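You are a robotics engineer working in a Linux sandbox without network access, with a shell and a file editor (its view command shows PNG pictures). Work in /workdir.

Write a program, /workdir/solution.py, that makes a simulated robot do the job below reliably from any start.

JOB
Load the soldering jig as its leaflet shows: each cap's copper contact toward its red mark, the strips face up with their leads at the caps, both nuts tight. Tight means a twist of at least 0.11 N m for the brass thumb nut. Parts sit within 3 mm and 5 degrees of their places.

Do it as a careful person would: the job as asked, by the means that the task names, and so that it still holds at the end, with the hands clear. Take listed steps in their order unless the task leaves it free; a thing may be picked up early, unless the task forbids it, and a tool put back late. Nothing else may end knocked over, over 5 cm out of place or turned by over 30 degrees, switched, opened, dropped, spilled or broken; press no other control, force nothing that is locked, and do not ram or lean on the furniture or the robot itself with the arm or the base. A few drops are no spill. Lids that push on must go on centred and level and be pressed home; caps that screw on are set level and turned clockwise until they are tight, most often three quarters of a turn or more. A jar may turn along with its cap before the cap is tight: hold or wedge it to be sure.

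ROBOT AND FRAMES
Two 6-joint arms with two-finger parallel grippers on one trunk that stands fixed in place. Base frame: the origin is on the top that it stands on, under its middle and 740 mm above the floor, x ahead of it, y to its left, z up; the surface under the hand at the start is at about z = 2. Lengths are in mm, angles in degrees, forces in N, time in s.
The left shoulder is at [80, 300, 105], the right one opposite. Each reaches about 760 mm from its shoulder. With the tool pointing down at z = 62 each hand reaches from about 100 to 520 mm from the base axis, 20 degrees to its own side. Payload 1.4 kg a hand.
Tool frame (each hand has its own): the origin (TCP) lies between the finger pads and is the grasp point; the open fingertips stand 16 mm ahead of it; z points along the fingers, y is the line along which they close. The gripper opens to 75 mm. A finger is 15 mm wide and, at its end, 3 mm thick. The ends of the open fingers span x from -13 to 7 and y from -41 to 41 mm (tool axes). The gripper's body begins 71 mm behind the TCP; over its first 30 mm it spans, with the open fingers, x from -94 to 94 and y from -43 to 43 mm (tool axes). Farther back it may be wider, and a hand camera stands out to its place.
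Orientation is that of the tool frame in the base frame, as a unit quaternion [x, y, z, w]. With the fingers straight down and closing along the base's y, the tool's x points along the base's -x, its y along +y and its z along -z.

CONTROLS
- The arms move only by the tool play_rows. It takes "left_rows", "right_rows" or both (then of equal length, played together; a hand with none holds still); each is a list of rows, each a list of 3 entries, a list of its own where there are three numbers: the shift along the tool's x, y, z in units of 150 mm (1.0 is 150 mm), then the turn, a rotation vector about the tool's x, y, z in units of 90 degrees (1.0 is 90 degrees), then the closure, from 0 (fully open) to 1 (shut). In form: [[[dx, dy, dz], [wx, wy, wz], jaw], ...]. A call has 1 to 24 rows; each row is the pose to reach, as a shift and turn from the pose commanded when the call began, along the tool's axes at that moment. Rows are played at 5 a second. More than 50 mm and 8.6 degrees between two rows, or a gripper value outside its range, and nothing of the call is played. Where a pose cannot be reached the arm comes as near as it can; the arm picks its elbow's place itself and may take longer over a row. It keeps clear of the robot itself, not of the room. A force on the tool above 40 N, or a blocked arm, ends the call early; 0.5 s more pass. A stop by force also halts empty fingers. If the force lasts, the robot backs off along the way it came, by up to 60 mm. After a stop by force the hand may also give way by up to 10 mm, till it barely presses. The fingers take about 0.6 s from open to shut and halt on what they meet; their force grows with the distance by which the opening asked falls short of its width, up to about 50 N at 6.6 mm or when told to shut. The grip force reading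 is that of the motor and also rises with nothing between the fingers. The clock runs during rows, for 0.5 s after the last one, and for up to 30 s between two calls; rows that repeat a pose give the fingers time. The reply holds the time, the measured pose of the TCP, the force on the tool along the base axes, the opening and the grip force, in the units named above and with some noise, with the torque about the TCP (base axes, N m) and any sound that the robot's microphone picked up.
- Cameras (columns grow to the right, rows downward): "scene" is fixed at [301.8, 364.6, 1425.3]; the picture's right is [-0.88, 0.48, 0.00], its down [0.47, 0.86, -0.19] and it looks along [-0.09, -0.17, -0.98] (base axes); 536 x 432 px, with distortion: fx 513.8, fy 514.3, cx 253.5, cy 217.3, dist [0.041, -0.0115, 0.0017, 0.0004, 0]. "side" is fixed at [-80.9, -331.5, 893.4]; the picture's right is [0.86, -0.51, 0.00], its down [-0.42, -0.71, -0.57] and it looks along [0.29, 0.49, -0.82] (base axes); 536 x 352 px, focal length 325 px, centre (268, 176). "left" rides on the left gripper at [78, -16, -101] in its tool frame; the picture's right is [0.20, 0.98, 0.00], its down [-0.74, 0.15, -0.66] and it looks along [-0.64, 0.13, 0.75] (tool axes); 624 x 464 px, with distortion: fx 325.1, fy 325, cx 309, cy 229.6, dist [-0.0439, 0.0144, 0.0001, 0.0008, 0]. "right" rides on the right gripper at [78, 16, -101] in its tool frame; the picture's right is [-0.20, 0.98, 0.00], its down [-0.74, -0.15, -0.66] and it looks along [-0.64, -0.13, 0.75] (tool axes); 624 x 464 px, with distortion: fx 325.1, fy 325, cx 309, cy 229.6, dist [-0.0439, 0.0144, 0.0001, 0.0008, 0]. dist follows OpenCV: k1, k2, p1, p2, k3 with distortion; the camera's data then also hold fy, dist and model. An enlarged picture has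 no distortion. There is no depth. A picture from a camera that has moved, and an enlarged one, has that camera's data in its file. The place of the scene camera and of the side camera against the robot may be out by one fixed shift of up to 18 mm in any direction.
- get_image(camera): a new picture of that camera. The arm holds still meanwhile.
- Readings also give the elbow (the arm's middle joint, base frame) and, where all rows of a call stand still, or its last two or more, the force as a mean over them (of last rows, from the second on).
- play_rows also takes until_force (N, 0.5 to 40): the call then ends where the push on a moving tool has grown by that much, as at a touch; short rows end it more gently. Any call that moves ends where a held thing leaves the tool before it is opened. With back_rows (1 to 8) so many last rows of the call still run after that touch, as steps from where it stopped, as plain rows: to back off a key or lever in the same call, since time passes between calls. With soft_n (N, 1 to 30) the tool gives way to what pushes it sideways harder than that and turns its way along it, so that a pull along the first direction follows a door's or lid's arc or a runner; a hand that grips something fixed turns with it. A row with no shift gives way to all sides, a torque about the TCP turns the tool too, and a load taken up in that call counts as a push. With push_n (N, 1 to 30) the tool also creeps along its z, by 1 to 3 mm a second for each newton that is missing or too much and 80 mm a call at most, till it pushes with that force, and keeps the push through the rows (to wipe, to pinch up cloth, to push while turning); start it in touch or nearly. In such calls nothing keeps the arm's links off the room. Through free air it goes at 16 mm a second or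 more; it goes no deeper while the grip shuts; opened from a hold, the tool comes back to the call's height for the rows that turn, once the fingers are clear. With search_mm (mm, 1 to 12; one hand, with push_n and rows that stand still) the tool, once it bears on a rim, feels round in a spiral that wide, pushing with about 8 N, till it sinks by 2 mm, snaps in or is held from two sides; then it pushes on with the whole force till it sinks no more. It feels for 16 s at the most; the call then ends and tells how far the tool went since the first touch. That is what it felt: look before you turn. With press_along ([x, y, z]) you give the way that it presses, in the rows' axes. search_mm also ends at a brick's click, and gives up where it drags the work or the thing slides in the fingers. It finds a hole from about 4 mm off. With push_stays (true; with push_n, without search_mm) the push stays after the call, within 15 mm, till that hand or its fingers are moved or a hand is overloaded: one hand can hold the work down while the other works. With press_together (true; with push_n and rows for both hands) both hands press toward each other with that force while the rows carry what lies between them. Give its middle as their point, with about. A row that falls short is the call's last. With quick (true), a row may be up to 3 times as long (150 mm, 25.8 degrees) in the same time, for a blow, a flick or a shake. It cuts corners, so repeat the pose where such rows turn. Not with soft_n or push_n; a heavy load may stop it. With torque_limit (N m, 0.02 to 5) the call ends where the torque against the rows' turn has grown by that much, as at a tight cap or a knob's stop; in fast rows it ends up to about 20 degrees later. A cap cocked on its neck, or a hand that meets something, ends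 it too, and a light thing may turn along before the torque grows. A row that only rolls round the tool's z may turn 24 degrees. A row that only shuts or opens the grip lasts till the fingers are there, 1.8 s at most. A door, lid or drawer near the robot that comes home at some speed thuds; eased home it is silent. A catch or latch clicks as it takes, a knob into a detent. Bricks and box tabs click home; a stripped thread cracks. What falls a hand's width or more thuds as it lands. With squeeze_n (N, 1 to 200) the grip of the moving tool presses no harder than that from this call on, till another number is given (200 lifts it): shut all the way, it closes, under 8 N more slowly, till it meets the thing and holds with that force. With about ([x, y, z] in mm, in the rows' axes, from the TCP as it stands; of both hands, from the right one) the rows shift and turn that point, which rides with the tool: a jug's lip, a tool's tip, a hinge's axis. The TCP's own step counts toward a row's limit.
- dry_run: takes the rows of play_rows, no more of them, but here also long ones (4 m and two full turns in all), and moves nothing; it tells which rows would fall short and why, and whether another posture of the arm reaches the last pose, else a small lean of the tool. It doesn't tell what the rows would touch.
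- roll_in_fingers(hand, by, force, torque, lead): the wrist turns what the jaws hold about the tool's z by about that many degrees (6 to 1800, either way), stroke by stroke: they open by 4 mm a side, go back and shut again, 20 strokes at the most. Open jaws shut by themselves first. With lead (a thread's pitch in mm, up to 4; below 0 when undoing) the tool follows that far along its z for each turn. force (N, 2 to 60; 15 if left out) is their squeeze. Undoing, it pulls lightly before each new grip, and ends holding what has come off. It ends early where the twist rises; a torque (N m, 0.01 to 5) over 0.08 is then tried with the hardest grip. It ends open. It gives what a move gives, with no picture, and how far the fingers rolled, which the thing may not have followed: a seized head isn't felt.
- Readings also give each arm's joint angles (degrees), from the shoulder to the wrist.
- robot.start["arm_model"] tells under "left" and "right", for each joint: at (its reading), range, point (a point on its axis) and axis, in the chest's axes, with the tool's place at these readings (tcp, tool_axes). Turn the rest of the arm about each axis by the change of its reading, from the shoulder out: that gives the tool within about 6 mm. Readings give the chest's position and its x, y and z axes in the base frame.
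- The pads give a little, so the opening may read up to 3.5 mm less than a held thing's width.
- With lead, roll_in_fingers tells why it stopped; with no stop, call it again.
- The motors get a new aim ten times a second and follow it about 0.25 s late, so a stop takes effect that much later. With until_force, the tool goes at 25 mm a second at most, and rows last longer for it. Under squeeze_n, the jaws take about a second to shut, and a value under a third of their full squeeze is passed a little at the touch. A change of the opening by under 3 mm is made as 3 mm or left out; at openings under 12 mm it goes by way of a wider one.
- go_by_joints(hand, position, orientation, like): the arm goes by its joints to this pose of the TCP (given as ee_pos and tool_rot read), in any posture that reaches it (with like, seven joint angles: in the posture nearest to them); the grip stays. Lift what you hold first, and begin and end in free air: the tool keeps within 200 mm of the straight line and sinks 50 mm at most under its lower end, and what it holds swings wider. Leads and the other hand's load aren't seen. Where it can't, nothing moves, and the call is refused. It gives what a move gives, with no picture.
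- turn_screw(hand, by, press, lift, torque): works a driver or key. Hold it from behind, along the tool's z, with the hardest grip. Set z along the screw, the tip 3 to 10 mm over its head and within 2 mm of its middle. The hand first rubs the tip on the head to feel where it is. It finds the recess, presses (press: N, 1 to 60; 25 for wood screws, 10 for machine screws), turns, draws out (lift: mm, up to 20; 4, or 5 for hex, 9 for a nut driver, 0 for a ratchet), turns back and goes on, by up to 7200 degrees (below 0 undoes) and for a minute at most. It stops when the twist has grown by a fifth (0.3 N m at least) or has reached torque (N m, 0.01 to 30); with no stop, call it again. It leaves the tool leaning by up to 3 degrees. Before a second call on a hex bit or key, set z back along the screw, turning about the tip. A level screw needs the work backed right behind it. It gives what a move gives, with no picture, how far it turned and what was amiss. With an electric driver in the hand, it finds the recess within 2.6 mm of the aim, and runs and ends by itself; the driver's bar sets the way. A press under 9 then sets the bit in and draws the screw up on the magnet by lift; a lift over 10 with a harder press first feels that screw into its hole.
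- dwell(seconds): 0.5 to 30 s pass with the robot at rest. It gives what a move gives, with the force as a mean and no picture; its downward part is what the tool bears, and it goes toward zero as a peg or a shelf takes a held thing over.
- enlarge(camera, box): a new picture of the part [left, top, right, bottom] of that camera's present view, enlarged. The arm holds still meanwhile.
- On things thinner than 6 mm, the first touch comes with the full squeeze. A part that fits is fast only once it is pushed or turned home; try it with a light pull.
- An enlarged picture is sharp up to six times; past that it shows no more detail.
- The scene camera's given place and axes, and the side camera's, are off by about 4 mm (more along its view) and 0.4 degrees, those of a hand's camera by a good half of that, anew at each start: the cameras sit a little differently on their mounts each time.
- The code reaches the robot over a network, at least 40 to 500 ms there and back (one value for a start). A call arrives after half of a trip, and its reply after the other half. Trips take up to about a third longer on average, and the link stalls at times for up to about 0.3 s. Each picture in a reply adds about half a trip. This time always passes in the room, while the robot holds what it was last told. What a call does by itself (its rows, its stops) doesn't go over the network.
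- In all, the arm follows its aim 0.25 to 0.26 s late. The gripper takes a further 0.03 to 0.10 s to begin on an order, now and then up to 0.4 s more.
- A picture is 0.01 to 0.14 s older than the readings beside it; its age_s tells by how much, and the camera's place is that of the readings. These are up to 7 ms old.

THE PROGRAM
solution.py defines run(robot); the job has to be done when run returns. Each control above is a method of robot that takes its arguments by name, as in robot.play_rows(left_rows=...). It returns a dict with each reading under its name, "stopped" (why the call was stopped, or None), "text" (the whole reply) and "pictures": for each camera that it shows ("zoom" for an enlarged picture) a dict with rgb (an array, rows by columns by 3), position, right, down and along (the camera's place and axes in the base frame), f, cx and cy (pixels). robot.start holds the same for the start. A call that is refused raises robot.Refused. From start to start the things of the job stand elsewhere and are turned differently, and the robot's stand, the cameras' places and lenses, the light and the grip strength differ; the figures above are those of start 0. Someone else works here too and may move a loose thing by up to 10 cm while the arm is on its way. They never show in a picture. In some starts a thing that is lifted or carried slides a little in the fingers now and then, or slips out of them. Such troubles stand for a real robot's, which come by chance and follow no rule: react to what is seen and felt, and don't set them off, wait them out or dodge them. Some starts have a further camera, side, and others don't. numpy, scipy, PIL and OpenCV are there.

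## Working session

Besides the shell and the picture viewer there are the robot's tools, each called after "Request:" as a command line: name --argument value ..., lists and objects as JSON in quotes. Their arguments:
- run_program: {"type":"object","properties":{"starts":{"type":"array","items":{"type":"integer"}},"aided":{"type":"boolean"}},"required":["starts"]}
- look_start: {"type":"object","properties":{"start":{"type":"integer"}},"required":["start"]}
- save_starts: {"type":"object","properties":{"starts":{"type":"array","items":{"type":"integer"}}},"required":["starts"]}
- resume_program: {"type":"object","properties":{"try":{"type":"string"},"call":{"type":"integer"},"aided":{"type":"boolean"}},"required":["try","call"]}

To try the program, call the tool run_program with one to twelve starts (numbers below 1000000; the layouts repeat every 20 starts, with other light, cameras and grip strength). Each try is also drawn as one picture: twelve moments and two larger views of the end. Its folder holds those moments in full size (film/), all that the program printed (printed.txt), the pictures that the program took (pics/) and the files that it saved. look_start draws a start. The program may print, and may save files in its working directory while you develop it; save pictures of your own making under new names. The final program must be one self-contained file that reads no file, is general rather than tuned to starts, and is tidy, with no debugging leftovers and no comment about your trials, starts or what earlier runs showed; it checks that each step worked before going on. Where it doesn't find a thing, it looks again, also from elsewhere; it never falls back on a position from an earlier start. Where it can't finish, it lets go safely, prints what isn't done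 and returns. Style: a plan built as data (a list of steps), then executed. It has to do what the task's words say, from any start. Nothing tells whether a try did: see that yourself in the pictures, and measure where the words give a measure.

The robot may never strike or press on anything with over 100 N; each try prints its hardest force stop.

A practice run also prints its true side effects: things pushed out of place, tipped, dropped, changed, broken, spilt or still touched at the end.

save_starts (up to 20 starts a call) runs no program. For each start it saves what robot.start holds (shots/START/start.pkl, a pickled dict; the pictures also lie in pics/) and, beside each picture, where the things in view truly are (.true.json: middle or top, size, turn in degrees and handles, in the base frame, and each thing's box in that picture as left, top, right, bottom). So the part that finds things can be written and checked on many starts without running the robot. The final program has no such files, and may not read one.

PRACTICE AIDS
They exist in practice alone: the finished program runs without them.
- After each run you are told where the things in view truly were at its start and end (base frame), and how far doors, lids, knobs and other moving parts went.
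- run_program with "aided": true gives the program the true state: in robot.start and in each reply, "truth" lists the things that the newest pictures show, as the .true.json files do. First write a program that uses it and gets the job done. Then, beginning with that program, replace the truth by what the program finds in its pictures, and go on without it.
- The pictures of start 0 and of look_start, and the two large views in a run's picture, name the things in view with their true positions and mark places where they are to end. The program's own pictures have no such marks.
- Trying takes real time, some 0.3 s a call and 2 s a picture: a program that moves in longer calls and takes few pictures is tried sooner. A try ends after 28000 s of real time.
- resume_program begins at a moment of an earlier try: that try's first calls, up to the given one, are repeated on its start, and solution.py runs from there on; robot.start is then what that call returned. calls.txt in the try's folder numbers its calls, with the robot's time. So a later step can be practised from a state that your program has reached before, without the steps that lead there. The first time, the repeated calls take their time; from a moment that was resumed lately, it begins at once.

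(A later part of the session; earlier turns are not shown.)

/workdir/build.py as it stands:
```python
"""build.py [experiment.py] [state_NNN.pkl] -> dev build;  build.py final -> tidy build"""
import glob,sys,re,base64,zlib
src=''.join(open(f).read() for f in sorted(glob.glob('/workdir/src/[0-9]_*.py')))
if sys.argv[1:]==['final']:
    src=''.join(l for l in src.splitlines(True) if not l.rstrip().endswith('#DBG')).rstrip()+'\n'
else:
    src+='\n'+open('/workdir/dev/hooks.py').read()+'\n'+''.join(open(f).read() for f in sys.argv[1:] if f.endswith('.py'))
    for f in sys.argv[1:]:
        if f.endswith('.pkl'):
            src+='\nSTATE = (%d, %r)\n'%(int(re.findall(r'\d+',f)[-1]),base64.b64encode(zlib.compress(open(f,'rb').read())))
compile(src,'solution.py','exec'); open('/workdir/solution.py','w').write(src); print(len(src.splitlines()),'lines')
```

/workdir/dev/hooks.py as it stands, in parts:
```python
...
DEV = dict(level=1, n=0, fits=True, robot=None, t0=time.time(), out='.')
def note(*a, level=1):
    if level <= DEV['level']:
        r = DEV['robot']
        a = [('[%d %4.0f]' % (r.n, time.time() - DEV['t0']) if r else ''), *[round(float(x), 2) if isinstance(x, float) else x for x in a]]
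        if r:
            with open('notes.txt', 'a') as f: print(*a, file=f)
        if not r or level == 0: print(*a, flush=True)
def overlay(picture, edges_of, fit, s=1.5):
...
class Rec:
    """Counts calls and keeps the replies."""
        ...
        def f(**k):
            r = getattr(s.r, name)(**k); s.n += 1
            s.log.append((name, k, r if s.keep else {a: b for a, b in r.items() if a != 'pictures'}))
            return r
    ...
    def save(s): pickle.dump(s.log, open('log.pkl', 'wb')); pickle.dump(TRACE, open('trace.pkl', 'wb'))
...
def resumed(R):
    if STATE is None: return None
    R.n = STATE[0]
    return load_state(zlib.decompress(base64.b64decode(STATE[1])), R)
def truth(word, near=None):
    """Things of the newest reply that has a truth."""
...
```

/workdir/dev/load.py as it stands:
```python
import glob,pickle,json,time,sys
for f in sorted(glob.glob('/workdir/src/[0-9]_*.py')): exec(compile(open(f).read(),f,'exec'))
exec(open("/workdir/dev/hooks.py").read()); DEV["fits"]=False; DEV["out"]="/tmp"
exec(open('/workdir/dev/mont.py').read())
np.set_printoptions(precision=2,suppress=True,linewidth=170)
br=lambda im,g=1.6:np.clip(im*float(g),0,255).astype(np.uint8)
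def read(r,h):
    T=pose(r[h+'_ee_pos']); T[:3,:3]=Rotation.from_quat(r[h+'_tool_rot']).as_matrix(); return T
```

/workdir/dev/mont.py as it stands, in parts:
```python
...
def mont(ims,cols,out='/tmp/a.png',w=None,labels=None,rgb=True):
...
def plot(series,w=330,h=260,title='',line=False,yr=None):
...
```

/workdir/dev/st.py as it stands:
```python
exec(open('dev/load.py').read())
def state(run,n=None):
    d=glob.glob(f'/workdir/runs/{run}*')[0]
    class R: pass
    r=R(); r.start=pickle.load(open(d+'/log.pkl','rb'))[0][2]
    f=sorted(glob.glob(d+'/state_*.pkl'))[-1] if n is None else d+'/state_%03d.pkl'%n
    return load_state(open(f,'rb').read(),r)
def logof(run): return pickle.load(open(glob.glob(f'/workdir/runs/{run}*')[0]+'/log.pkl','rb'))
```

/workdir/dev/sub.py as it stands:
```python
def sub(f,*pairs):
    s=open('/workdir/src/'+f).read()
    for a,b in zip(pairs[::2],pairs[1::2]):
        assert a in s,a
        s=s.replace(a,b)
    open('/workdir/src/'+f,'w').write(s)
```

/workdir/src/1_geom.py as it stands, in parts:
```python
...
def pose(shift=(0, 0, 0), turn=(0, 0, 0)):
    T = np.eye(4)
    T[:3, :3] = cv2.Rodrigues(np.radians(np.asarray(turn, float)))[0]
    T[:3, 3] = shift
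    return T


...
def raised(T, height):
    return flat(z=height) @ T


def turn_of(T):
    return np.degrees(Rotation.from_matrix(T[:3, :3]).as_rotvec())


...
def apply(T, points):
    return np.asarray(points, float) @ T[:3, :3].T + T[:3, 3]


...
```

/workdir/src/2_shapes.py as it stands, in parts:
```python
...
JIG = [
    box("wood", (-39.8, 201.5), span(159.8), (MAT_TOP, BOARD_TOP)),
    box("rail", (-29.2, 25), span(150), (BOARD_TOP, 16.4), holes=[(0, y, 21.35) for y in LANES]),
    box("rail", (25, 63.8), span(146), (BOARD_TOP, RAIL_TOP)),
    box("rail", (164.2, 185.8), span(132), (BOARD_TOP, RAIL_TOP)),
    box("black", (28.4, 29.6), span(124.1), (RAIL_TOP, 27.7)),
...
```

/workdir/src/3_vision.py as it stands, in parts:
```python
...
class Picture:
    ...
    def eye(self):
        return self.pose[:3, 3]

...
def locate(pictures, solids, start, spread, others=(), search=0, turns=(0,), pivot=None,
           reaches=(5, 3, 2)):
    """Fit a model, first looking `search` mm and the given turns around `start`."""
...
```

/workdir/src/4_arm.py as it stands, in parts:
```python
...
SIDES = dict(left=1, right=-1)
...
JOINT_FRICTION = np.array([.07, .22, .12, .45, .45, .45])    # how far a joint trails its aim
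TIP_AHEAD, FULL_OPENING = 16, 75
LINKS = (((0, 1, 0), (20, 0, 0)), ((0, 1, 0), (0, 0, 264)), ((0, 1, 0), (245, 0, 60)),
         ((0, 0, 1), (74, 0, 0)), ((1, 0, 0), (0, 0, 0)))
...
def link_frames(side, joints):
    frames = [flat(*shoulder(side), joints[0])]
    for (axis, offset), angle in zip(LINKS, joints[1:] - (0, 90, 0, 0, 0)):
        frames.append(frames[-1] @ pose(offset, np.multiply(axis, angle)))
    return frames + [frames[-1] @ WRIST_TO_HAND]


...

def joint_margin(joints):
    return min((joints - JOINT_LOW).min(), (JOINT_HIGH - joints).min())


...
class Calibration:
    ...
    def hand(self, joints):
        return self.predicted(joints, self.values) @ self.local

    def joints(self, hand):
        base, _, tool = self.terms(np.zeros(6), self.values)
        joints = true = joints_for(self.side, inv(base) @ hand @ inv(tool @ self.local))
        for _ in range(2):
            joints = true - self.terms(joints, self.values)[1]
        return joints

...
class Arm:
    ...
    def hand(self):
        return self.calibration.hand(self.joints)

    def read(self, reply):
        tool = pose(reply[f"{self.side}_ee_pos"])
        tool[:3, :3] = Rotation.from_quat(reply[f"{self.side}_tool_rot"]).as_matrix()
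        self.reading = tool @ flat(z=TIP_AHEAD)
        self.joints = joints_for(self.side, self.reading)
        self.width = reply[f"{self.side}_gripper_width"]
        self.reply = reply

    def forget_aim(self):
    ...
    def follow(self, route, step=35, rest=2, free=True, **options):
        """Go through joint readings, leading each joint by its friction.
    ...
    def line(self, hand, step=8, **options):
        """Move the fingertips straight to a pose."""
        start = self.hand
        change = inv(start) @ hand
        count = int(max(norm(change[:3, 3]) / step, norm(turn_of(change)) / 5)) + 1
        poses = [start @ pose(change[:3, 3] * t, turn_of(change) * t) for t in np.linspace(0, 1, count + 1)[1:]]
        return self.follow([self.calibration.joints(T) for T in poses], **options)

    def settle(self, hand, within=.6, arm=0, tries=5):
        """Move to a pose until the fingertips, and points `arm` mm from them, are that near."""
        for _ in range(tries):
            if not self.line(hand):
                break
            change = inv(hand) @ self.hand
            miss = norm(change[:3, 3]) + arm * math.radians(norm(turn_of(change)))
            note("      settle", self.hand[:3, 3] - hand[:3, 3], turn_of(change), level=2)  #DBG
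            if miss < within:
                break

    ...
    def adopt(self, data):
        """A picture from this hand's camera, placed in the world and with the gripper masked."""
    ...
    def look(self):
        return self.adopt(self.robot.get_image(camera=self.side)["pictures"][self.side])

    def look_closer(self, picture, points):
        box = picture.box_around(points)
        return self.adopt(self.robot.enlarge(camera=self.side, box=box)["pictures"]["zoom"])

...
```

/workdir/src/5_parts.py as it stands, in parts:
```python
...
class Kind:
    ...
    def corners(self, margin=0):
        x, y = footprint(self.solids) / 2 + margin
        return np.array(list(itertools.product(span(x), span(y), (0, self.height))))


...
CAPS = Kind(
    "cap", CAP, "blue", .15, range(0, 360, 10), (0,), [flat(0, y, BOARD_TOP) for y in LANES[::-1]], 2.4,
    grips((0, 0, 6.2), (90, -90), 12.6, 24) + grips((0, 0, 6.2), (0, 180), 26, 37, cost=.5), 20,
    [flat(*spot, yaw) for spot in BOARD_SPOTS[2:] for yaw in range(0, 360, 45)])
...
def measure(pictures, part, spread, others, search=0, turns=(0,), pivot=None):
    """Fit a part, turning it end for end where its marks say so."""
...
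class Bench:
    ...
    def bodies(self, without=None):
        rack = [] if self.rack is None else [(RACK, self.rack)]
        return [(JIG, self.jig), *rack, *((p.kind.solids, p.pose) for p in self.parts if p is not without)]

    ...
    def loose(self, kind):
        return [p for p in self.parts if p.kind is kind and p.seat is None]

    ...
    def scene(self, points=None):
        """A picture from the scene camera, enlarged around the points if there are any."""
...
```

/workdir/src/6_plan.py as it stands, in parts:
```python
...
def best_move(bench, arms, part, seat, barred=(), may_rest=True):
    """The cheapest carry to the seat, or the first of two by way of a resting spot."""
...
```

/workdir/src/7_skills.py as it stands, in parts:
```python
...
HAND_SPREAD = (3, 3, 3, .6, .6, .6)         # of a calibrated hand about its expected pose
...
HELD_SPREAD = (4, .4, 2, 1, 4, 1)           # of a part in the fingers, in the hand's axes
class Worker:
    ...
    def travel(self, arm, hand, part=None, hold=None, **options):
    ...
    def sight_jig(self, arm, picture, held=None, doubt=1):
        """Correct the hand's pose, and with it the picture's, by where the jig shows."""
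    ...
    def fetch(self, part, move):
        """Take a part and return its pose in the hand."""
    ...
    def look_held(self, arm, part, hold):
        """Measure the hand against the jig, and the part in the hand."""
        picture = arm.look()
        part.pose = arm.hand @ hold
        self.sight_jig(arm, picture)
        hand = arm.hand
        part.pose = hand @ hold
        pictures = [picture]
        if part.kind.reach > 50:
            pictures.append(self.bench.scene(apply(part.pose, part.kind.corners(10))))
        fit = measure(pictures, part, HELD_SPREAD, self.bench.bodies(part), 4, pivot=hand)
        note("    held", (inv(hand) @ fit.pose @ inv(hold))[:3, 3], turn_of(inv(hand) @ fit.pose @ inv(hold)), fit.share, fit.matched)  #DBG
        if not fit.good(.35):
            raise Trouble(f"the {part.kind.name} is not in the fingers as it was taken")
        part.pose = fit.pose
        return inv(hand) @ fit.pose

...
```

Request:
resume_program --try "011_start0" --call 62 --aided true

```text
start 0: the program ran to its end; ended at 368 s after 161 calls; force stops 0; side effects: jig cap2 is still touched; picture: runs/013_start0/film.png
truly, at the start (base frame, mm): blue switch cap middle [200.0, 445.0, 8.0], turned -156.0 degrees; short led strip middle [259.0, -114.0, 27.0], turned 180.0 degrees; blue switch cap middle [201.0, 519.0, 8.0], turned 29.0 degrees; short led strip middle [259.0, -145.0, 27.0], turned 180.0 degrees; blue switch cap middle [279.0, 451.0, 8.0], turned 150.0 degrees; short led strip middle [259.0, -176.0, 27.0], turned 180.0 degrees; blue switch cap middle [296.0, 547.0, 8.0], turned 127.0 degrees; short led strip middle [259.0, -207.0, 27.0], turned 180.0 degrees; blue switch cap middle [503.0, 451.0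, 8.0], turned 47.0 degrees; short led strip middle [259.0, -238.0, 27.0], turned 180.0 degrees; keeper plate middle [350.0, 346.0, 13.0], turned -3.0 degrees; pressure bar middle [158.0, -35.0, 9.0], turned -88.0 degrees; brass thumb nut middle [367.0, -42.0, 9.0], turned -167.0 degrees; brass thumb nut middle [430.0, -183.0, 9.0], turned 161.0 degrees; scrap tray middle [265.0, -420.0, 16.0], turned -87.0 degrees; jig leaflet middle [546.0, 74.0, 135.0], turned -86.0 degrees
truly, at the end (base frame, mm): blue switch cap middle [200.0, 445.0, 8.0], turned -156.0 degrees; short led strip middle [259.0, -114.0, 27.0], turned 180.0 degrees; blue switch cap middle [209.0, 90.0, 29.0], turned -180.0 degrees; short led strip middle [259.0, -145.0, 27.0], turned 180.0 degrees; blue switch cap middle [279.0, 451.0, 8.0], turned 150.0 degrees; short led strip middle [259.0, -176.0, 27.0], turned 180.0 degrees; blue switch cap middle [296.0, 547.0, 8.0], turned 127.0 degrees; short led strip middle [259.0, -207.0, 27.0], turned 180.0 degrees; blue switch cap middle [503.0, 451.0, 8.0], turned 47.0 degrees; short led strip middle [259.0, -238.0, 27.0], turned 180.0 degrees; keeper plate middle [350.0, 346.0, 13.0], turned -3.0 degrees; pressure bar middle [158.0, -35.0, 9.0], turned -88.0 degrees; brass thumb nut middle [367.0, -42.0, 9.0], turned -167.0 degrees; brass thumb nut middle [430.0, -183.0, 9.0], turned 161.0 degrees; reflector middle [275.0, -580.0, 144.0], turned -90.0 degrees; lens bezel middle [275.0, -580.0, 142.0], turned -90.0 degrees
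```

```bash
cd /workdir/runs/013* && cat notes.txt | cut -c1-320
```

```text
[66    7]     looked cap [-1.07  2.44  1.11] [-0.11  0.01  0.11] 0.79 94
[68    9]     looked cap [ 0.73 -1.2   0.88] [-0.03 -0.04 -1.13] 0.78 105
[75   13]     at grasp [-0.13 -1.21 -0.13] [ 0.17 -0.22  0.08] [0.2, -0.2, 0.6]
[78   15]     gripped 12.4 17.4 [-1.78 -1.72 -0.37] [ 0.56 -0.7  -0.01]
[82   23]     held [-2.85 -0.22 -1.19] [ 0.15 -2.54 -0.13] 0.86 65
[82   23] search 0 0
[84   25]     held [-0.1  -0.06  0.29] [0.12 0.84 0.05] 0.77 59
[89   29]     above [-0.62 -0.03  4.17] [-0.08 -0.07 -0.15] [1.0, -3.5, 0.8]
[90   43] {"left joints allow a turn about the tool's z of": [90.0, -150.0], 'the left tool went since the first touch': [-1.6, -1.9, -3.1]}
[90   43]     end [-2.96 -2.49  0.25] [ 1.1  -0.79 -0.67] [1.2, 1.0, 6.2]
[91   44]     truth [([205.0, 88.0, 21.0], 180.0, 2, [14.0, 29.0])]
[92   45] search 1.3 0
[95   47]     held [-0.04  0.07 -0.86] [-0.16 -0.7  -0.04] 0.61 47
[100   50]     above [ 1.59 -0.79  4.59] [-0.03 -0.08  0.03] [-1.0, 3.2, -0.2]
[101   65] {"left joints allow a turn about the tool's z of": [90.0, -150.0], 'the left tool went since the first touch': [-0.3, 0.0, -0.9]}
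[101   65]     end [ 1.76 -1.76  2.35] [-0.01 -1.11  0.46] [1.4, -2.4, 9.3]
[102   66]     truth [([209.0, 88.0, 23.0], -179.0, 3, [16.0, 30.0])]
[103   67] search -1.3 0
[106   69]     held [ 0.3   0.08 -0.82] [-0.21 -0.79 -0.12] 0.49 38
[111   74]     above [ 0.58 -1.08  4.21] [-0.23 -0.27  0.06] [0.3, 1.7, -0.9]
[112   89] {"left joints allow a turn about the tool's z of": [90.0, -150.0], 'the left tool went since the first touch': [-0.9, 0.1, -3.1]}
[112   89]     end [-1.15 -1.7  -0.24] [ 1.61 -0.7   0.51] [-2.1, 4.1, 5.7]
[113   90]     truth [([205.0, 88.0, 21.0], -180.0, 1, [14.0, 27.0])]
[114   91] search 0 1.3
[117   93]     held [-0.26 -0.16 -0.55] [-0.01 -1.55  0.21] 0.55 41
[122   98]     above [-0.92  1.85  5.25] [0.12 0.14 0.16] [1.2, -0.6, 0.0]
[123  113] {"left joints allow a turn about the tool's z of": [90.0, -160.0], 'the left tool went since the first touch': [-0.4, 0.3, -0.5]}
[123  113]     end [-0.73  3.96  3.32] [-0.15  1.88  0.78] [-0.2, -4.6, 8.8]
[124  114]     truth [([205.0, 92.0, 24.0], -179.0, 2, [16.0, 31.0])]
[125  115] search 0 -1.3
[128  117]     held [ 0.3   0.01 -1.1 ] [-0.11  0.5  -0.01] 0.61 46
[133  121]     above [ 1.63 -2.82  5.18] [-0.46 -0.09  0.01] [-1.1, 0.8, 0.4]
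[134  136] {"left joints allow a turn about the tool's z of": [90.0, -150.0], 'the left tool went since the first touch': [-2.9, 2.3, -2.8]}
[134  136]     end [-2.81 -1.52  1.56] [-0.36 -0.82 -1.09] [2.9, -2.6, 7.2]
[135  137]     truth [([205.0, 88.0, 21.0], 179.0, 2, [14.0, 28.0])]
[136  138] spiral 0 0
[139  141]     held [-0.3  -0.    0.19] [ 0.06 -0.19 -0.02] 0.48 36
[144  145]     above [-0.02 -1.32  4.85] [-0.19 -0.11 -0.16] [1.5, -2.3, 0.6]
[146  154]     end [1.22 0.35 3.36] [ 0.05 -0.53  0.14] [-0.7, 2.1, 10.3]
[147  155]     truth [([207.0, 90.0, 24.0], -180.0, 2, [16.0, 31.0])]
[148  156] spiral 1.3 0
[150  158]     held [-0.07 -0.01  0.27] [ 0.14  0.44 -0.03] 0.61 46
[155  163]     above [0.67 0.78 4.42] [0.14 0.03 0.04] [-0.1, 1.4, 1.8]
[157  172]     end [2.03 1.21 3.13] [ 0.14 -0.63  0.16] [-1.8, 1.1, 9.9]
[158  173]     truth [([208.0, 90.0, 23.0], -180.0, 1, [16.0, 31.0])]
[159  174] spiral -1.3 0
[161  176]     held [ 0.03  0.05 -0.  ] [-0.07 -0.23 -0.15] 0.52 39
[166  180]     above [-0.7   0.77  3.79] [0.18 0.07 0.03] [-2.0, 1.5, 0.4]
[168  189]     end [-0.89 -0.04  1.34] [ 0.18 -0.27 -0.16] [-2.2, 2.9, 0.8]
[169  189]     truth [([205.0, 88.0, 21.0], 180.0, 1, [14.0, 28.0])]
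[170  190] spiral 0 1.3
[172  192]     held [-0.13  0.04  0.15] [ 0.02 -0.71 -0.06] 0.52 39
[175  194]     above [-0.13  0.68  4.72] [-0.21 -0.2  -0.11] [-1.1, -0.4, 1.8]
[177  203]     end [0.34 2.65 3.5 ] [ 0.28 -0.37 -0.12] [0.4, -0.4, 8.4]
[178  204]     truth [([207.0, 91.0, 24.0], 180.0, 2, [16.0, 31.0])]
[179  205] spiral 0 -1.3
[181  207]     held [ 0.21 -0.08 -0.3 ] [-0.08  0.9   0.1 ] 0.55 41
[186  211]     above [-0.63 -0.24  4.54] [ 0.07 -0.09 -0.3 ] [0.3, -1.2, 0.5]
[188  220]     end [ 0.02 -0.11  1.36] [0.4  0.04 0.28] [-1.8, 2.0, 3.0]
[189  220]     truth [([205.0, 88.0, 21.0], -180.0, 1, [14.0, 28.0])]
[190  221] press 0 0
[192  223]     held [ 0.05 -0.03 -0.23] [-0.   -1.06  0.07] 0.6 45
[196  226]     3 [ 2.63 -0.16  4.35] [-0.01  0.04  0.19] [-0.4, -1.6, 9.5]
[197  227]     2 [3.37 0.04 4.08] [0.07 0.13 0.28] [-2.4, 0.1, 10.6]
[198  228]     1 [3.27 0.05 3.78] [0.07 0.13 0.2 ] [-1.7, -1.9, 12.9]
[199  229]     0 [3.22 0.3  3.09] [0.15 0.05 0.11] [0.1, -5.9, 17.7]
[200  230]     -2 [2.96 0.35 2.57] [ 0.4  -0.36 -0.17] [-0.7, -1.5, 21.6]
[201  231]     -4 [2.34 1.31 1.8 ] [ 0.32 -0.13  0.1 ] [-3.3, -4.1, 22.8]
[202  232]     -6 [1.68 2.27 1.12] [0.56 0.28 0.12] [-2.0, -5.4, 28.5]
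[203  233]     -4 [2.14 2.17 1.6 ] [0.56 0.12 0.11] [-1.0, -5.0, 23.4]
[204  234]     -2 [2.98 0.54 2.79] [ 0.23 -0.04  0.1 ] [-1.8, -4.0, 22.6]
[205  236]     0 [2.93 0.31 3.18] [0.15 0.05 0.11] [-1.7, -3.7, 15.7]
[206  237]     y2 [3.07 0.32 3.41] [-0.42 -0.36  0.25] [-1.3, -5.4, 13.9]
[207  238]     y4 [2.86 0.66 3.26] [-0.5   0.06  0.28] [-3.4, -2.2, 14.0]
[208  239]     y6 [3.25 1.5  3.46] [-1.24 -0.34  0.42] [-2.4, -5.8, 14.5]
[209  240]     y8 [2.91 2.32 3.45] [-1.08 -0.01  0.44] [-3.3, -5.0, 16.6]
[210  241]     y4 [2.76 1.71 3.49] [-0.35  0.08 -0.05] [-0.2, -5.6, 15.8]
[211  242]     y0 [3.34 0.69 3.7 ] [ 0.39 -0.19 -0.07] [-1.1, -1.8, 12.2]
[212  243]     y-4 [ 2.47 -0.4   3.81] [ 0.9  -0.06 -0.06] [-0.9, 1.7, 11.6]
[213  245]     y-8 [ 1.92 -0.93  4.14] [1.73 0.24 0.11] [-0.7, 3.0, 9.7]
[214  246]     y0 [3.31 0.39 3.39] [0.15 0.05 0.19] [-1.2, -3.0, 15.3]
[215  247]     x0 [ 1.71 -0.26  3.66] [ 0.   -0.45 -0.17] [0.6, -1.6, 11.6]
[216  248]     x-3 [ 1.28 -0.21  3.24] [-0.07 -1.19 -0.3 ] [0.7, -1.8, 13.6]
[217  249]     x-6 [ 0.68 -0.22  3.13] [ 0.26 -1.7  -0.5 ] [2.6, 0.0, 11.8]
[218  250]     x-9 [-0.19 -0.19  3.06] [ 0.19 -2.11 -0.7 ] [3.5, -1.9, 10.7]
[219  251]     x-3 [1.07 1.27 3.09] [ 0.5  -1.14 -0.06] [-0.9, 1.3, 9.7]
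[220  252]     x3 [2.3  0.94 3.47] [0.32 0.37 0.13] [-3.4, 0.3, 12.0]
[221  253]     x6 [2.78 1.49 3.67] [0.4  0.77 0.49] [-3.9, -0.6, 14.7]
[221  253]     end [2.78 1.49 3.67] [0.4  0.77 0.49] [-3.9, -0.6, 14.7]
[222  254]     truth [([208.0, 89.0, 24.0], -180.0, 1, [17.0, 31.0])]
```

```bash
cd /workdir && python3 - <<'EOF'
exec(open('dev/st.py').read())
L=logof('013')
z=[(i+62,l[2]['pictures']['zoom']['rgb']) for i,l in enumerate(L) if l[0]=='enlarge']
g=[(i+62,l[2]['pictures']['left']['rgb']) for i,l in enumerate(L) if l[0]=='get_image']
print([i for i,_ in g])
ims=[br(z[k][1],2.2) for k in (0,3,10)]+[br(dict(g)[k][130:300,200:430],2.2) for k in (68,82,91)]
mont(ims,3,w=520)
EOF
```

```text
[66, 68, 82, 84, 85, 91, 95, 96, 102, 106, 107, 113, 117, 118, 124, 128, 129, 135, 139, 140, 147, 150, 151, 158, 161, 162, 169, 172, 173, 178, 181, 182, 189, 192, 193, 222]
```

View /tmp/a.png

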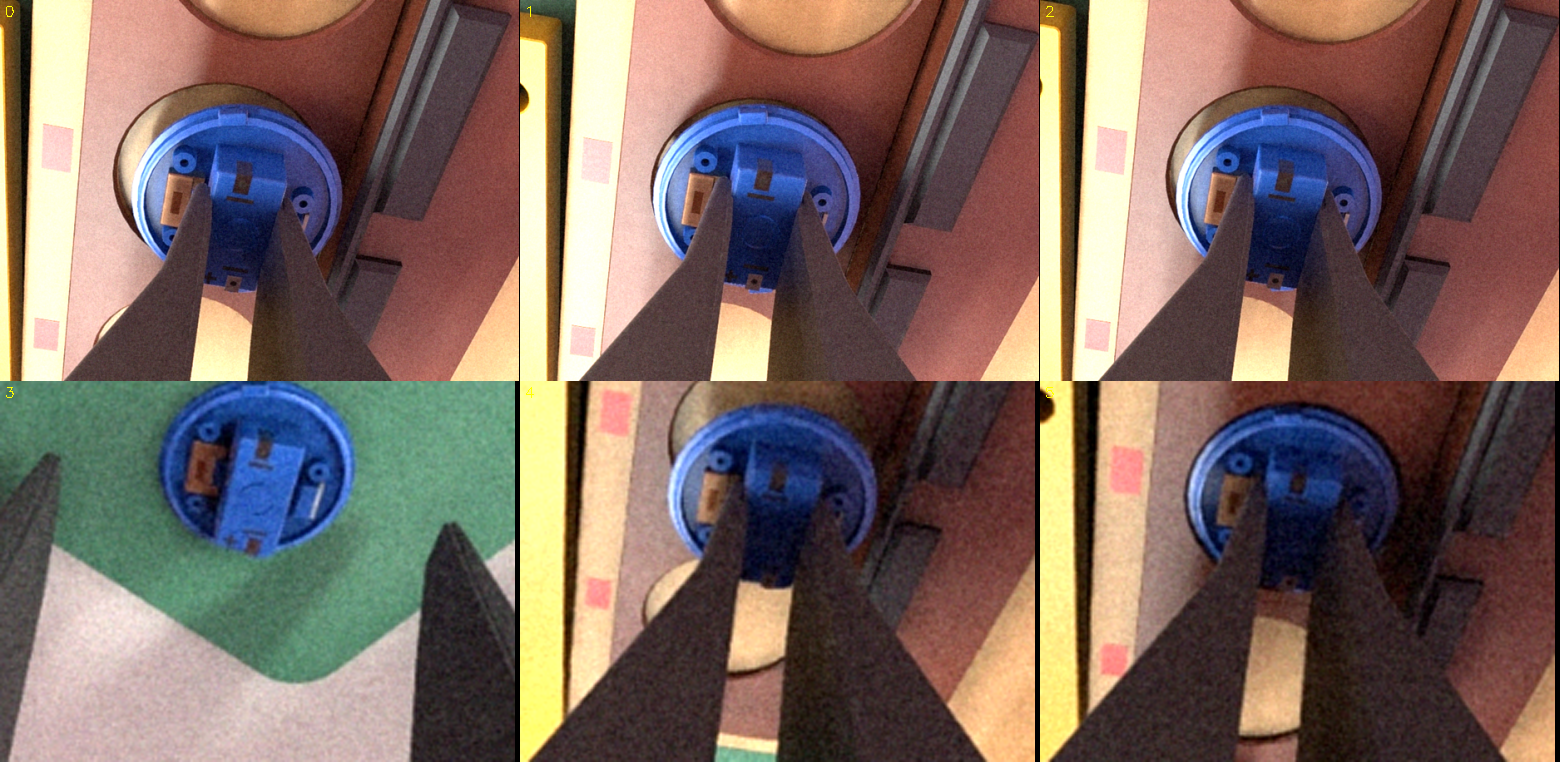

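```bash
cd /workdir && python3 - <<'EOF'
exec(open('dev/st.py').read())
T=pickle.load(open(glob.glob('runs/013*')[0]+'/trace.pkl','rb'))
def torques(side,q,F,M):
    fr=link_frames(side,q); tcp=apply(fr[-1],(0,0,-16))
    ax=[(0,0,1)]+[l[0] for l in LINKS]
    return np.array([(f[:3,:3]@a)@(np.cross(tcp-f[:3,3],F)/1000+M) for f,a in zip(fr,ax)])
S=[t for t in T if t['n']>=193]
tau=np.array([torques(t['side'],t['q'],t['F'],t['M']) for t in S]); d=np.array([t['q']-t['aim'] for t in S])
ims=[]
for j in range(6):
    k,c=np.polyfit(np.radians(d[:,j]),tau[:,j],1); print(j,k,c,np.std(tau[:,j]-k*np.radians(d[:,j])-c))
    ims.append(plot([(d[:,j],tau[:,j],(255,0,0))],title=str(j),line=True))
mont(ims,3)
for t,a,b in zip(S,tau,d): print(t['n'],a,b,t['M'])
print(S[0]['q'])
EOF
```

```text
0 151.78204226849545 -0.40987870309199603 0.42863289309757396
1 327.6212643706368 -0.6574284168153057 1.117971625388876
2 265.8591768021198 -1.1683277520563613 0.9874743520841688
3 14.782307933723526 -0.09780904356373589 0.36608239725936864
4 16.703057650594086 -0.0359705483408534 0.12493313870655692
5 6.715447972443488 -0.01614404076984068 0.04147365307103669
195 [-0.09  0.25  0.81  0.5  -0.14 -0.06] [-0.06 -0.36  0.2  -0.45 -0.38  0.23] [-0.04  0.02 -0.01]
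196 [-0.3  -2.61 -2.42 -0.06 -0.01 -0.03] [-0.13 -0.47 -0.2   0.68  0.18 -0.69] [-0.17 -0.01  0.02]
197 [-0.53 -2.77 -1.89  0.52 -0.09 -0.1 ] [ 0.1  -0.42 -0.46  0.96 -0.48 -0.59] [-0.18 -0.09  0.  ]
198 [-0.63 -3.51 -3.05  0.09 -0.14 -0.1 ] [ 0.16 -0.49 -0.55  1.11 -0.48 -0.54] [-0.23 -0.05  0.03]
199 [-0.79 -4.69 -5.09 -0.44  0.1  -0.02] [ 0.1  -0.54 -0.55  1.19 -0.37 -0.5 ] [ 0.12 -0.04  0.04]
200 [-0.37 -5.67 -4.75  0.45  0.33 -0.02] [-0.27 -0.67 -0.69  1.5   0.75 -0.48] [-0.2  -0.07  0.01]
201 [-1.34 -5.81 -5.14  0.44 -0.05 -0.13] [-0.24 -0.95 -0.66  1.79  0.75 -0.72] [ 0.07 -0.14  0.  ]
202 [-1.24 -7.37 -6.82  0.26  0.16 -0.06] [-0.11 -0.91 -0.96  2.45  0.5  -0.59] [ 0.02 -0.16 -0.01]
203 [-0.92 -6.06 -5.81  0.07  0.16 -0.06] [-0.06 -0.79 -0.74  2.03  0.17 -0.62] [ 0.05 -0.08  0.03]
204 [-0.97 -5.87 -5.35  0.24  0.15 -0.08] [-0.09 -0.7  -0.73  1.59  0.64 -0.61] [ 0.02 -0.15  0.02]
205 [-0.87 -4.13 -3.93  0.01 -0.03 -0.11] [-0.05 -0.57 -0.53  1.21  0.53 -0.57] [ 0.01 -0.12  0.05]
206 [-1.03 -3.66 -4.05 -0.39 -0.1  -0.09] [-0.28 -0.45 -0.35  0.66  0.23 -0.91] [ 0.14 -0.09  0.05]
207 [-1.04 -3.46 -2.84  0.51 -0.22 -0.19] [-0.2  -0.49 -0.82  0.84  0.2  -0.84] [ 0.1  -0.07  0.05]
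208 [-1.35 -3.76 -4.13 -0.35 -0.35 -0.12] [-0.22 -0.64 -0.34  0.12 -0.7  -1.01] [ 0.14 -0.04  0.04]
209 [-1.45 -4.26 -4.23 -0.04 -0.39 -0.15] [-0.25 -0.61 -0.86 -0.43 -0.93 -1.04] [ 0.08 -0.06  0.02]
210 [-0.82 -4.27 -4.74 -0.57 -0.06 -0.03] [-0.08 -0.59 -0.58  0.12 -0.62 -0.53] [-0.02 -0.02  0.04]
211 [-0.51 -3.26 -2.88  0.11 -0.01 -0.04] [-0.07 -0.55 -0.39  1.38 -0.04  0.37] [-0.14 -0.04  0.  ]
212 [-0.01 -2.94 -1.79  0.8   0.26  0.01] [-0.03 -0.65 -0.14  1.76  0.96  0.4 ] [-0.17 -0.05 -0.05]
213 [ 0.26 -2.34 -0.98  1.06  0.35 -0.02] [ 0.13 -0.47 -0.2   2.51  1.06  0.38] [-0.11 -0.04 -0.01]
214 [-0.68 -4.18 -3.9  -0.09  0.01 -0.08] [-0.01 -0.12 -0.59  1.26  0.53 -0.57] [-0.18 -0.13  0.03]
215 [-0.13 -3.15 -2.98 -0.09  0.25  0.08] [ 0.03 -0.27 -0.52  0.98  0.92  0.56] [-0.14 -0.05 -0.04]
216 [-0.13 -3.71 -3.52 -0.13  0.38  0.08] [ 0.07 -0.66 -0.28  0.48  1.57  0.68] [-0.16 -0.12 -0.03]
217 [ 0.62 -3.23 -2.92 -0.03  0.76  0.11] [ 0.08 -0.53 -0.55  0.52  2.19  0.85] [-0.19 -0.13  0.02]
218 [ 0.55 -2.84 -3.14 -0.33  0.84  0.17] [ 0.21 -0.15 -0.47  0.26  2.56  1.15] [ 0.08 -0.11  0.01]
219 [ 0.04 -2.43 -1.52  0.64  0.33 -0.09] [-0.07 -0.55 -0.21  0.    1.76 -0.47] [-0.08 -0.15  0.06]
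220 [-0.73 -3.08 -1.95  0.73 -0.05 -0.15] [-0.01 -0.48 -0.42  1.54  0.32 -0.49] [-0.13 -0.22  0.  ]
221 [-1.01 -3.77 -2.63  0.75 -0.19 -0.14] [-0.13 -0.56 -0.57  1.8  -0.93 -0.93] [-0.14 -0.17 -0.04]
223 [-0.15  0.25 -0.13 -0.37 -0.16 -0.01] [-0.09 -0.05  0.43 -0.58 -0.12 -0.33] [-0.04  0.03  0.02]
[-63.09  11.73 111.64  57.4    1.32  28.68]
```

```bash
cd /workdir && python3 - <<'EOF'
exec(open('dev/st.py').read())
for d in sorted(glob.glob('runs/00[789]*')):
    try: L=pickle.load(open(d+'/log.pkl','rb'))
    except Exception as e: print(d,e); continue
    for h in SIDES:
        F=np.array([l[-1][h+'_contact_force'] for l in L if isinstance(l[-1],dict) and h+'_contact_force' in l[-1] and (h+'_rows' in l[1] or l[1].get('hand')==h)])
        if len(F)>4: print(d,h,len(F),F.mean(0),F.std(0),abs(F).max(0))
        elif len(F): print(d,h,F.ravel())
L=logof('013'); print(L[10][2]['text'])
EOF
```

```text
runs/009_start0 left [-0.1 -0.7  0.  -1.4  2.7  1.6]
runs/009_start0 right [-0.9 -0.1 -0.3  0.3  2.4 -2. ]
runs/009_start1 left [ 0.7  0.9 -0.4 -0.4  2.7  0.7]
runs/009_start1 right [ 0.4  0.2  0.1 -1.2 -2.7  1.6]
runs/009_start2 left [ 0.1 -1.  -0.4  1.  -2.2 -1.5]
runs/009_start2 right [-1.   0.5 -0.4  0.3  1.  -0.8]
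runs/009_start3 left [ 0.4  0.2 -0.2  0.6  1.8  0.6]
runs/009_start3 right [ 0.4  1.1 -0.5  0.2 -1.3  0.9]
runs/009_start4 left [-0.5 -0.1 -0.4 -0.3  1.3  0.9]
runs/009_start4 right [ 0.2 -0.1 -0.6  0.3  2.1 -0.8]
runs/009_start5 left [-0.5 -1.2 -0.2  0.2  1.8  0.5]
runs/009_start5 right [ 0.9  0.6 -0.2  0.2 -0.9  0.5]
runs/009_start6 left [-0.2  0.1  0.3  1.3 -0.1 -0.3]
runs/009_start6 right [-0.2  0.8  0.3  0.5 -2.3  2.5]
runs/009_start7 left [-0.1 -0.2 -0.6  0.6 -2.6 -2.1]
runs/009_start7 right [ 0.3  0.6  0.1 -0.2  1.4 -1.7]
runs/009_start8 left [-0.1  0.  -0.1  0.7 -1.8 -1.1]
runs/009_start8 right [ 0.2 -0.2  0.4  1.2 -2.4  1.7]
runs/009_start9 left [ 0.5  0.6 -0.1  0.4 -0.4 -0.9]
runs/009_start9 right [ 0.3  0.1 -0.6 -0.6 -1.8  1.8]
time: 106.7
left_ee_pos: [192.4, 530.9, 36.1]
left_tool_rot: [0.85, -0.526, -0.015, -0.031]
left_contact_force: [-0.7, 0.4, -0.2]
left_mean force: [-0.19, 0.09, -0.92]
left_wrist_torque: [-0.01, 0.01, 0.02]
left_gripper_width: 24.4
left_finger_force: 0.0
left_joint angles: [-66.7, 4.7, 0.0, 119.9, 51.7, 91.2, 49.8]
left_elbow: [76.1, 338.1, 368.2]
right_ee_pos: [0.1, -493.9, 146.4]
right_tool_rot: [0.79, 0.613, 0.004, -0.014]
right_contact_force: [0.3, 0.3, -0.1]
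right_mean force: [0.04, 0.36, -0.23]
right_wrist_torque: [0.0, 0.02, -0.01]
right_gripper_width: 75.0
right_finger_force: 0.1
right_joint angles: [-106.0, -4.1, 0.0, 104.0, 81.5, 91.0, -1.6]
right_elbow: [60.2, -300.9, 368.1]
left joints allow a turn about the tool's z of: [180.0, -60.0]
chest position: [0.1, -0.0, 105.1]
chest axes: [[1.0, 0.0, 0.0], [0.0, 1.0, 0.0], [0.0, 0.0, 1.0]]
```

```bash
cd /workdir && cat > /tmp/t.py <<'EOF'
exec(open('dev/st.py').read())
w=state('011',62); a=w.arms[0]; b=w.bench; L=logof('013'); DEV['level']=0
m,p=min(((best_move(b,w.arms,p,1,may_rest=False),p) for p in b.loose(CAPS)),key=lambda x:x[0].cost)
hold0=inv(m.grip.hand); ims=[]
for i,l in enumerate(L):
    if l[0]=='play_rows': a.read(l[2])
    if l[0]=='enlarge':
        a.calibration.local=np.eye(4)
        wide=a.adopt(L[i-1][2]['pictures']['left']); p.pose=a.hand@hold0; w.sight_jig(a,wide); h1=a.hand
        z=a.adopt(l[2]['pictures']['zoom']); p.pose=a.hand@hold0
        f=locate([z,wide],JIG,b.jig,HAND_SPREAD,b.bodies()[1:],pivot=h1,reaches=(6,3,2)); d=inv(b.jig)@f.pose
        if len(ims)<1: ims.append(overlay(z,DEV['last'][1],f))
        o=[(inv(h1)@f.pose@inv(b.jig)@h1)[:3,3],round(f.share,2)]
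        for pics in ([wide],[z]):
            f=measure(pics,p,HELD_SPREAD,b.bodies(p),4,pivot=a.hand); T=inv(a.hand)@f.pose@inv(hold0); o+=[T[:3,3],turn_of(T),round(f.share,2)]
        print(i+62,*o)
        if len(ims)<3: ims.append(overlay(z,DEV['last'][1],f))
mont([i[60:620,150:800] for i in ims],3)
EOF
OPENBLAS_NUM_THREADS=1 python3 /tmp/t.py
```

```text
86 [-0.08  0.09 -0.06] 0.85 [-1.33 -0.25 -0.09] [ 0.06 -1.03 -0.03] 0.66 [-1.42 -0.11 -0.12] [-0.02 -0.5  -0.25] 0.73
97 [-0.08  0.09 -0.03] 0.86 [-1.45 -0.16 -0.92] [-0.01 -1.75  0.03] 0.64 [-1.44 -0.11 -0.96] [-0.3  -0.95 -0.38] 0.74
108 [-0.14  0.19 -0.03] 0.87 [-1.69 -0.28 -0.64] [ 0.09 -1.67  0.04] 0.43 [-1.44  0.02 -1.32] [-1.88 -1.98 -0.31] 0.7
119 [-0.13  0.12 -0.06] 0.87 [-2.07 -0.23 -0.77] [ 0.22 -3.    0.21] 0.53 [-1.49 -0.16 -2.15] [ 0.38 -3.93 -0.19] 0.67
130 [-0.1   0.06  0.02] 0.87 [-1.63 -0.1  -2.15] [-0.07 -2.29 -0.07] 0.55 [-1.55 -0.04 -2.48] [-1.04 -2.2  -0.12] 0.77
141 [-0.11  0.05 -0.03] 0.87 [-2.35 -0.18 -1.11] [ 0.33 -2.23  0.09] 0.47 [-1.49 -0.14 -2.94] [ 0.03 -1.41 -0.22] 0.72
152 [-0.14  0.07  0.03] 0.84 [-1.81 -0.07 -1.93] [-0.16 -2.08 -0.04] 0.69 [-1.58 -0.1  -2.79] [-0.36 -2.07 -0.21] 0.71
163 [-0.13  0.07 -0.1 ] 0.86 [-2.33  0.08 -1.08] [-0.06 -2.49 -0.14] 0.52 [-1.51 -0.11 -3.  ] [-0.6  -2.91 -0.16] 0.63
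174 [-0.21  0.09 -0.03] 0.88 [-3.02 -0.13 -0.68] [ 0.31 -4.34  0.11] 0.51 [-1.62 -0.07 -2.68] [-0.48 -2.32 -0.31] 0.68
183 [-0.05  0.06 -0.07] 0.85 [-2.11  0.03 -1.18] [ 0.04 -1.94 -0.14] 0.45 [-1.54 -0.1  -2.9 ] [-0.66 -2.47 -0.19] 0.72
194 [-0.12  0.08 -0.01] 0.86 [-2.21  0.06 -0.82] [ 0.03 -1.24 -0.01] 0.39 [-1.54 -0.09 -2.85] [-0.38 -2.41 -0.27] 0.7
```

View /tmp/a.png

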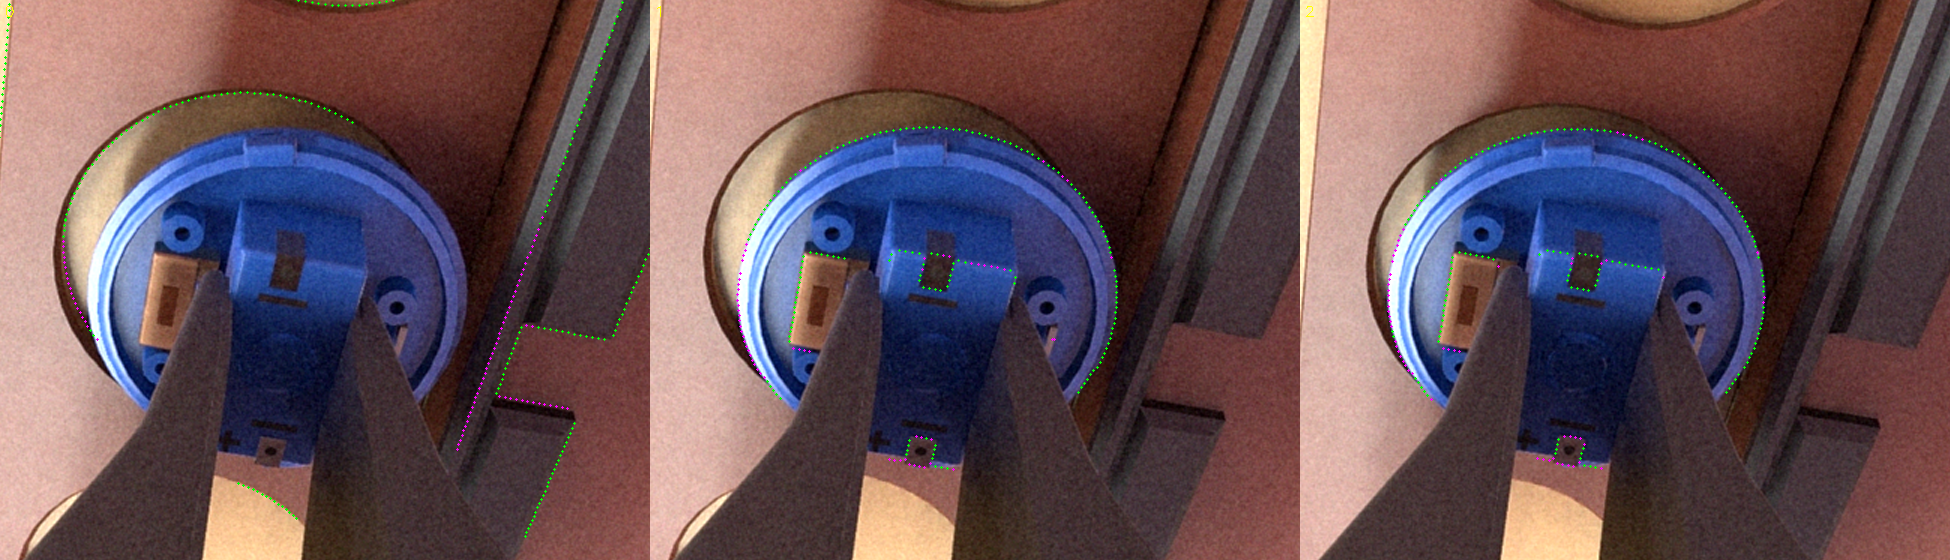

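```bash
cd /workdir && python3 - <<'EOF'
exec(open('dev/sub.py').read())
sub('4_arm.py','''TIP_AHEAD, FULL_OPENING''','''JOINT_STIFFNESS = np.array([250, 400, 350, 15, 15, 10])       # N m a radian
TIP_AHEAD, FULL_OPENING''',
'''def joint_margin(''','''def spring(side, joints, force):
    """How far the joints must be aimed beyond their place for the fingertips to push so."""
    frames = link_frames(side, joints)
    axes = [(0, 0, 1), *(axis for axis, _ in LINKS)]
    torques = [T[:3, :3] @ axis @ np.cross((frames[-1] - T)[:3, 3], force) for T, axis in zip(frames, axes)]
    return np.degrees(torques / JOINT_STIFFNESS / 1000)


def joint_margin(''',
'''    def settle(''','''    def press(self, steps, **options):
        """In touch with something: go through (pose, force) pairs."""
        route = [self.calibration.joints(T) for T, _ in steps]
        return self.follow([q + spring(self.side, q, force) for q, (_, force) in zip(route, steps)],
                           free=False, **options)

    def settle(''',
'''        self.reply = reply
''','''        self.force = np.array(reply.get(f"{self.side}_mean force", reply[f"{self.side}_contact_force"]))
        self.reply = reply
''')
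sub('7_skills.py','''        pictures = [picture]
        if part.kind.reach > 50:
            pictures.append(self.bench.scene(apply(part.pose, part.kind.corners(10))))
''','''        corners = apply(part.pose, part.kind.corners(10))
        if part.kind.reach > 50:
            pictures = [picture, self.bench.scene(corners)]
        else:
            pictures = [arm.look_closer(picture, corners)]
''')
sub('5_parts.py','26, 37, cost=.5), 20,','26, 37, cost=.5), 30,')
EOF
cat > dev/x3.py <<'EOF'
def run(robot):
    R = Rec(robot, True); DEV['level'] = 1; DEV['fits'] = False
    try:
        w = resumed(R); b = w.bench
        m, p = min(((best_move(b, w.arms, p, 1, may_rest=False), p) for p in b.loose(CAPS)), key=lambda x: x[0].cost)
        arm, goal = m.arm, m.goal
        hold = w.fetch(p, m)
        w.travel(arm, raised(goal, 18) @ inv(hold), p, hold)
        hold = w.look_held(arm, p, hold)
        def at(x=0, y=0, z=0, tilt=0): return goal @ pose((x + ox, y + oy, z + oz), (0, -tilt, 0)) @ inv(hold)
        def miss(tag):
            T = inv(goal) @ arm.hand @ hold
            note('   ', tag, T[:3, 3], turn_of(T), arm.force)
        for ox, oy, oz in ((0, 0, 0), (1.5, 0, 0), (-1.5, 0, 0), (0, 1.5, 0), (0, -1.5, 0), (0, 0, 1), (0, 0, -1), (1.5, 1.5, -1), (1.5, -1.5, 1), (0, 0, 0)):
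                note(ox, oy, oz)
                arm.line(at(2.5, 0, 9, 8))
                hold = w.look_held(arm, p, hold)
                arm.settle(at(2.5, 0, 7.5, 8), .8, tries=3); miss('above')
                arm.press([(at(2.5, 0, z, 8), (0, 0, 0)) for z in (6, 4.5, 2.9)] + [(at(2.5, 0, 2.9, 8), (0, 0, -2))]); miss('touch')
                arm.press([(at(0, 0, 2.9, 8), (-f, 0, -2)) for f in (1, 2, 3, 3)]); miss('slid')
                arm.press([(at(0, 0, 2.9 * t, 8 * t), (-3, 0, -2)) for t in np.linspace(1, 0, 7)] + [(at(), (-f, 0, -4)) for f in (3, 1.5, 0)]); miss('end')
                arm.look(); note('    truth', truth('cap', goal[:3, 3]))
                arm.line(raised(arm.hand, 7), free=False)
    except Exception: note(traceback.format_exc(), level=0)
    finally: R.save()
EOF
python3 build.py dev/x3.py runs/011_start0/state_062.pkl
```

```text
1427 lines
```

Request:
resume_program --try "011_start0" --call 62 --aided true

```text
start 0: the program ran to its end; ended at 249 s after 125 calls; force stops 0; side effects: jig cap2 is still touched; picture: runs/014_start0/film.png
truly, at the start (base frame, mm): blue switch cap middle [200.0, 445.0, 8.0], turned -156.0 degrees; short led strip middle [259.0, -114.0, 27.0], turned 180.0 degrees; blue switch cap middle [201.0, 519.0, 8.0], turned 29.0 degrees; short led strip middle [259.0, -145.0, 27.0], turned 180.0 degrees; blue switch cap middle [279.0, 451.0, 8.0], turned 150.0 degrees; short led strip middle [259.0, -176.0, 27.0], turned 180.0 degrees; blue switch cap middle [296.0, 547.0, 8.0], turned 127.0 degrees; short led strip middle [259.0, -207.0, 27.0], turned 180.0 degrees; blue switch cap middle [503.0, 451.0, 8.0], turned 47.0 degrees; short led strip middle [259.0, -238.0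, 27.0], turned 180.0 degrees; keeper plate middle [350.0, 346.0, 13.0], turned -3.0 degrees; pressure bar middle [158.0, -35.0, 9.0], turned -88.0 degrees; brass thumb nut middle [367.0, -42.0, 9.0], turned -167.0 degrees; brass thumb nut middle [430.0, -183.0, 9.0], turned 161.0 degrees; scrap tray middle [265.0, -420.0, 16.0], turned -87.0 degrees; jig leaflet middle [546.0, 74.0, 135.0], turned -86.0 degrees
truly, at the end (base frame, mm): blue switch cap middle [200.0, 445.0, 8.0], turned -156.0 degrees; short led strip middle [259.0, -114.0, 27.0], turned 180.0 degrees; blue switch cap middle [205.0, 91.0, 28.0], turned -180.0 degrees; short led strip middle [259.0, -145.0, 27.0], turned 180.0 degrees; blue switch cap middle [279.0, 451.0, 8.0], turned 150.0 degrees; short led strip middle [259.0, -176.0, 27.0], turned 180.0 degrees; blue switch cap middle [296.0, 547.0, 8.0], turned 127.0 degrees; short led strip middle [259.0, -207.0, 27.0], turned 180.0 degrees; blue switch cap middle [503.0, 451.0, 8.0], turned 47.0 degrees; short led strip middle [259.0, -238.0, 27.0], turned 180.0 degrees; keeper plate middle [350.0, 346.0, 13.0], turned -3.0 degrees; pressure bar middle [158.0, -35.0, 9.0], turned -88.0 degrees; brass thumb nut middle [367.0, -42.0, 9.0], turned -167.0 degrees; brass thumb nut middle [430.0, -183.0, 9.0], turned 161.0 degrees; reflector middle [275.0, -580.0, 144.0], turned -90.0 degrees; lens bezel middle [275.0, -580.0, 142.0], turned -90.0 degrees
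```

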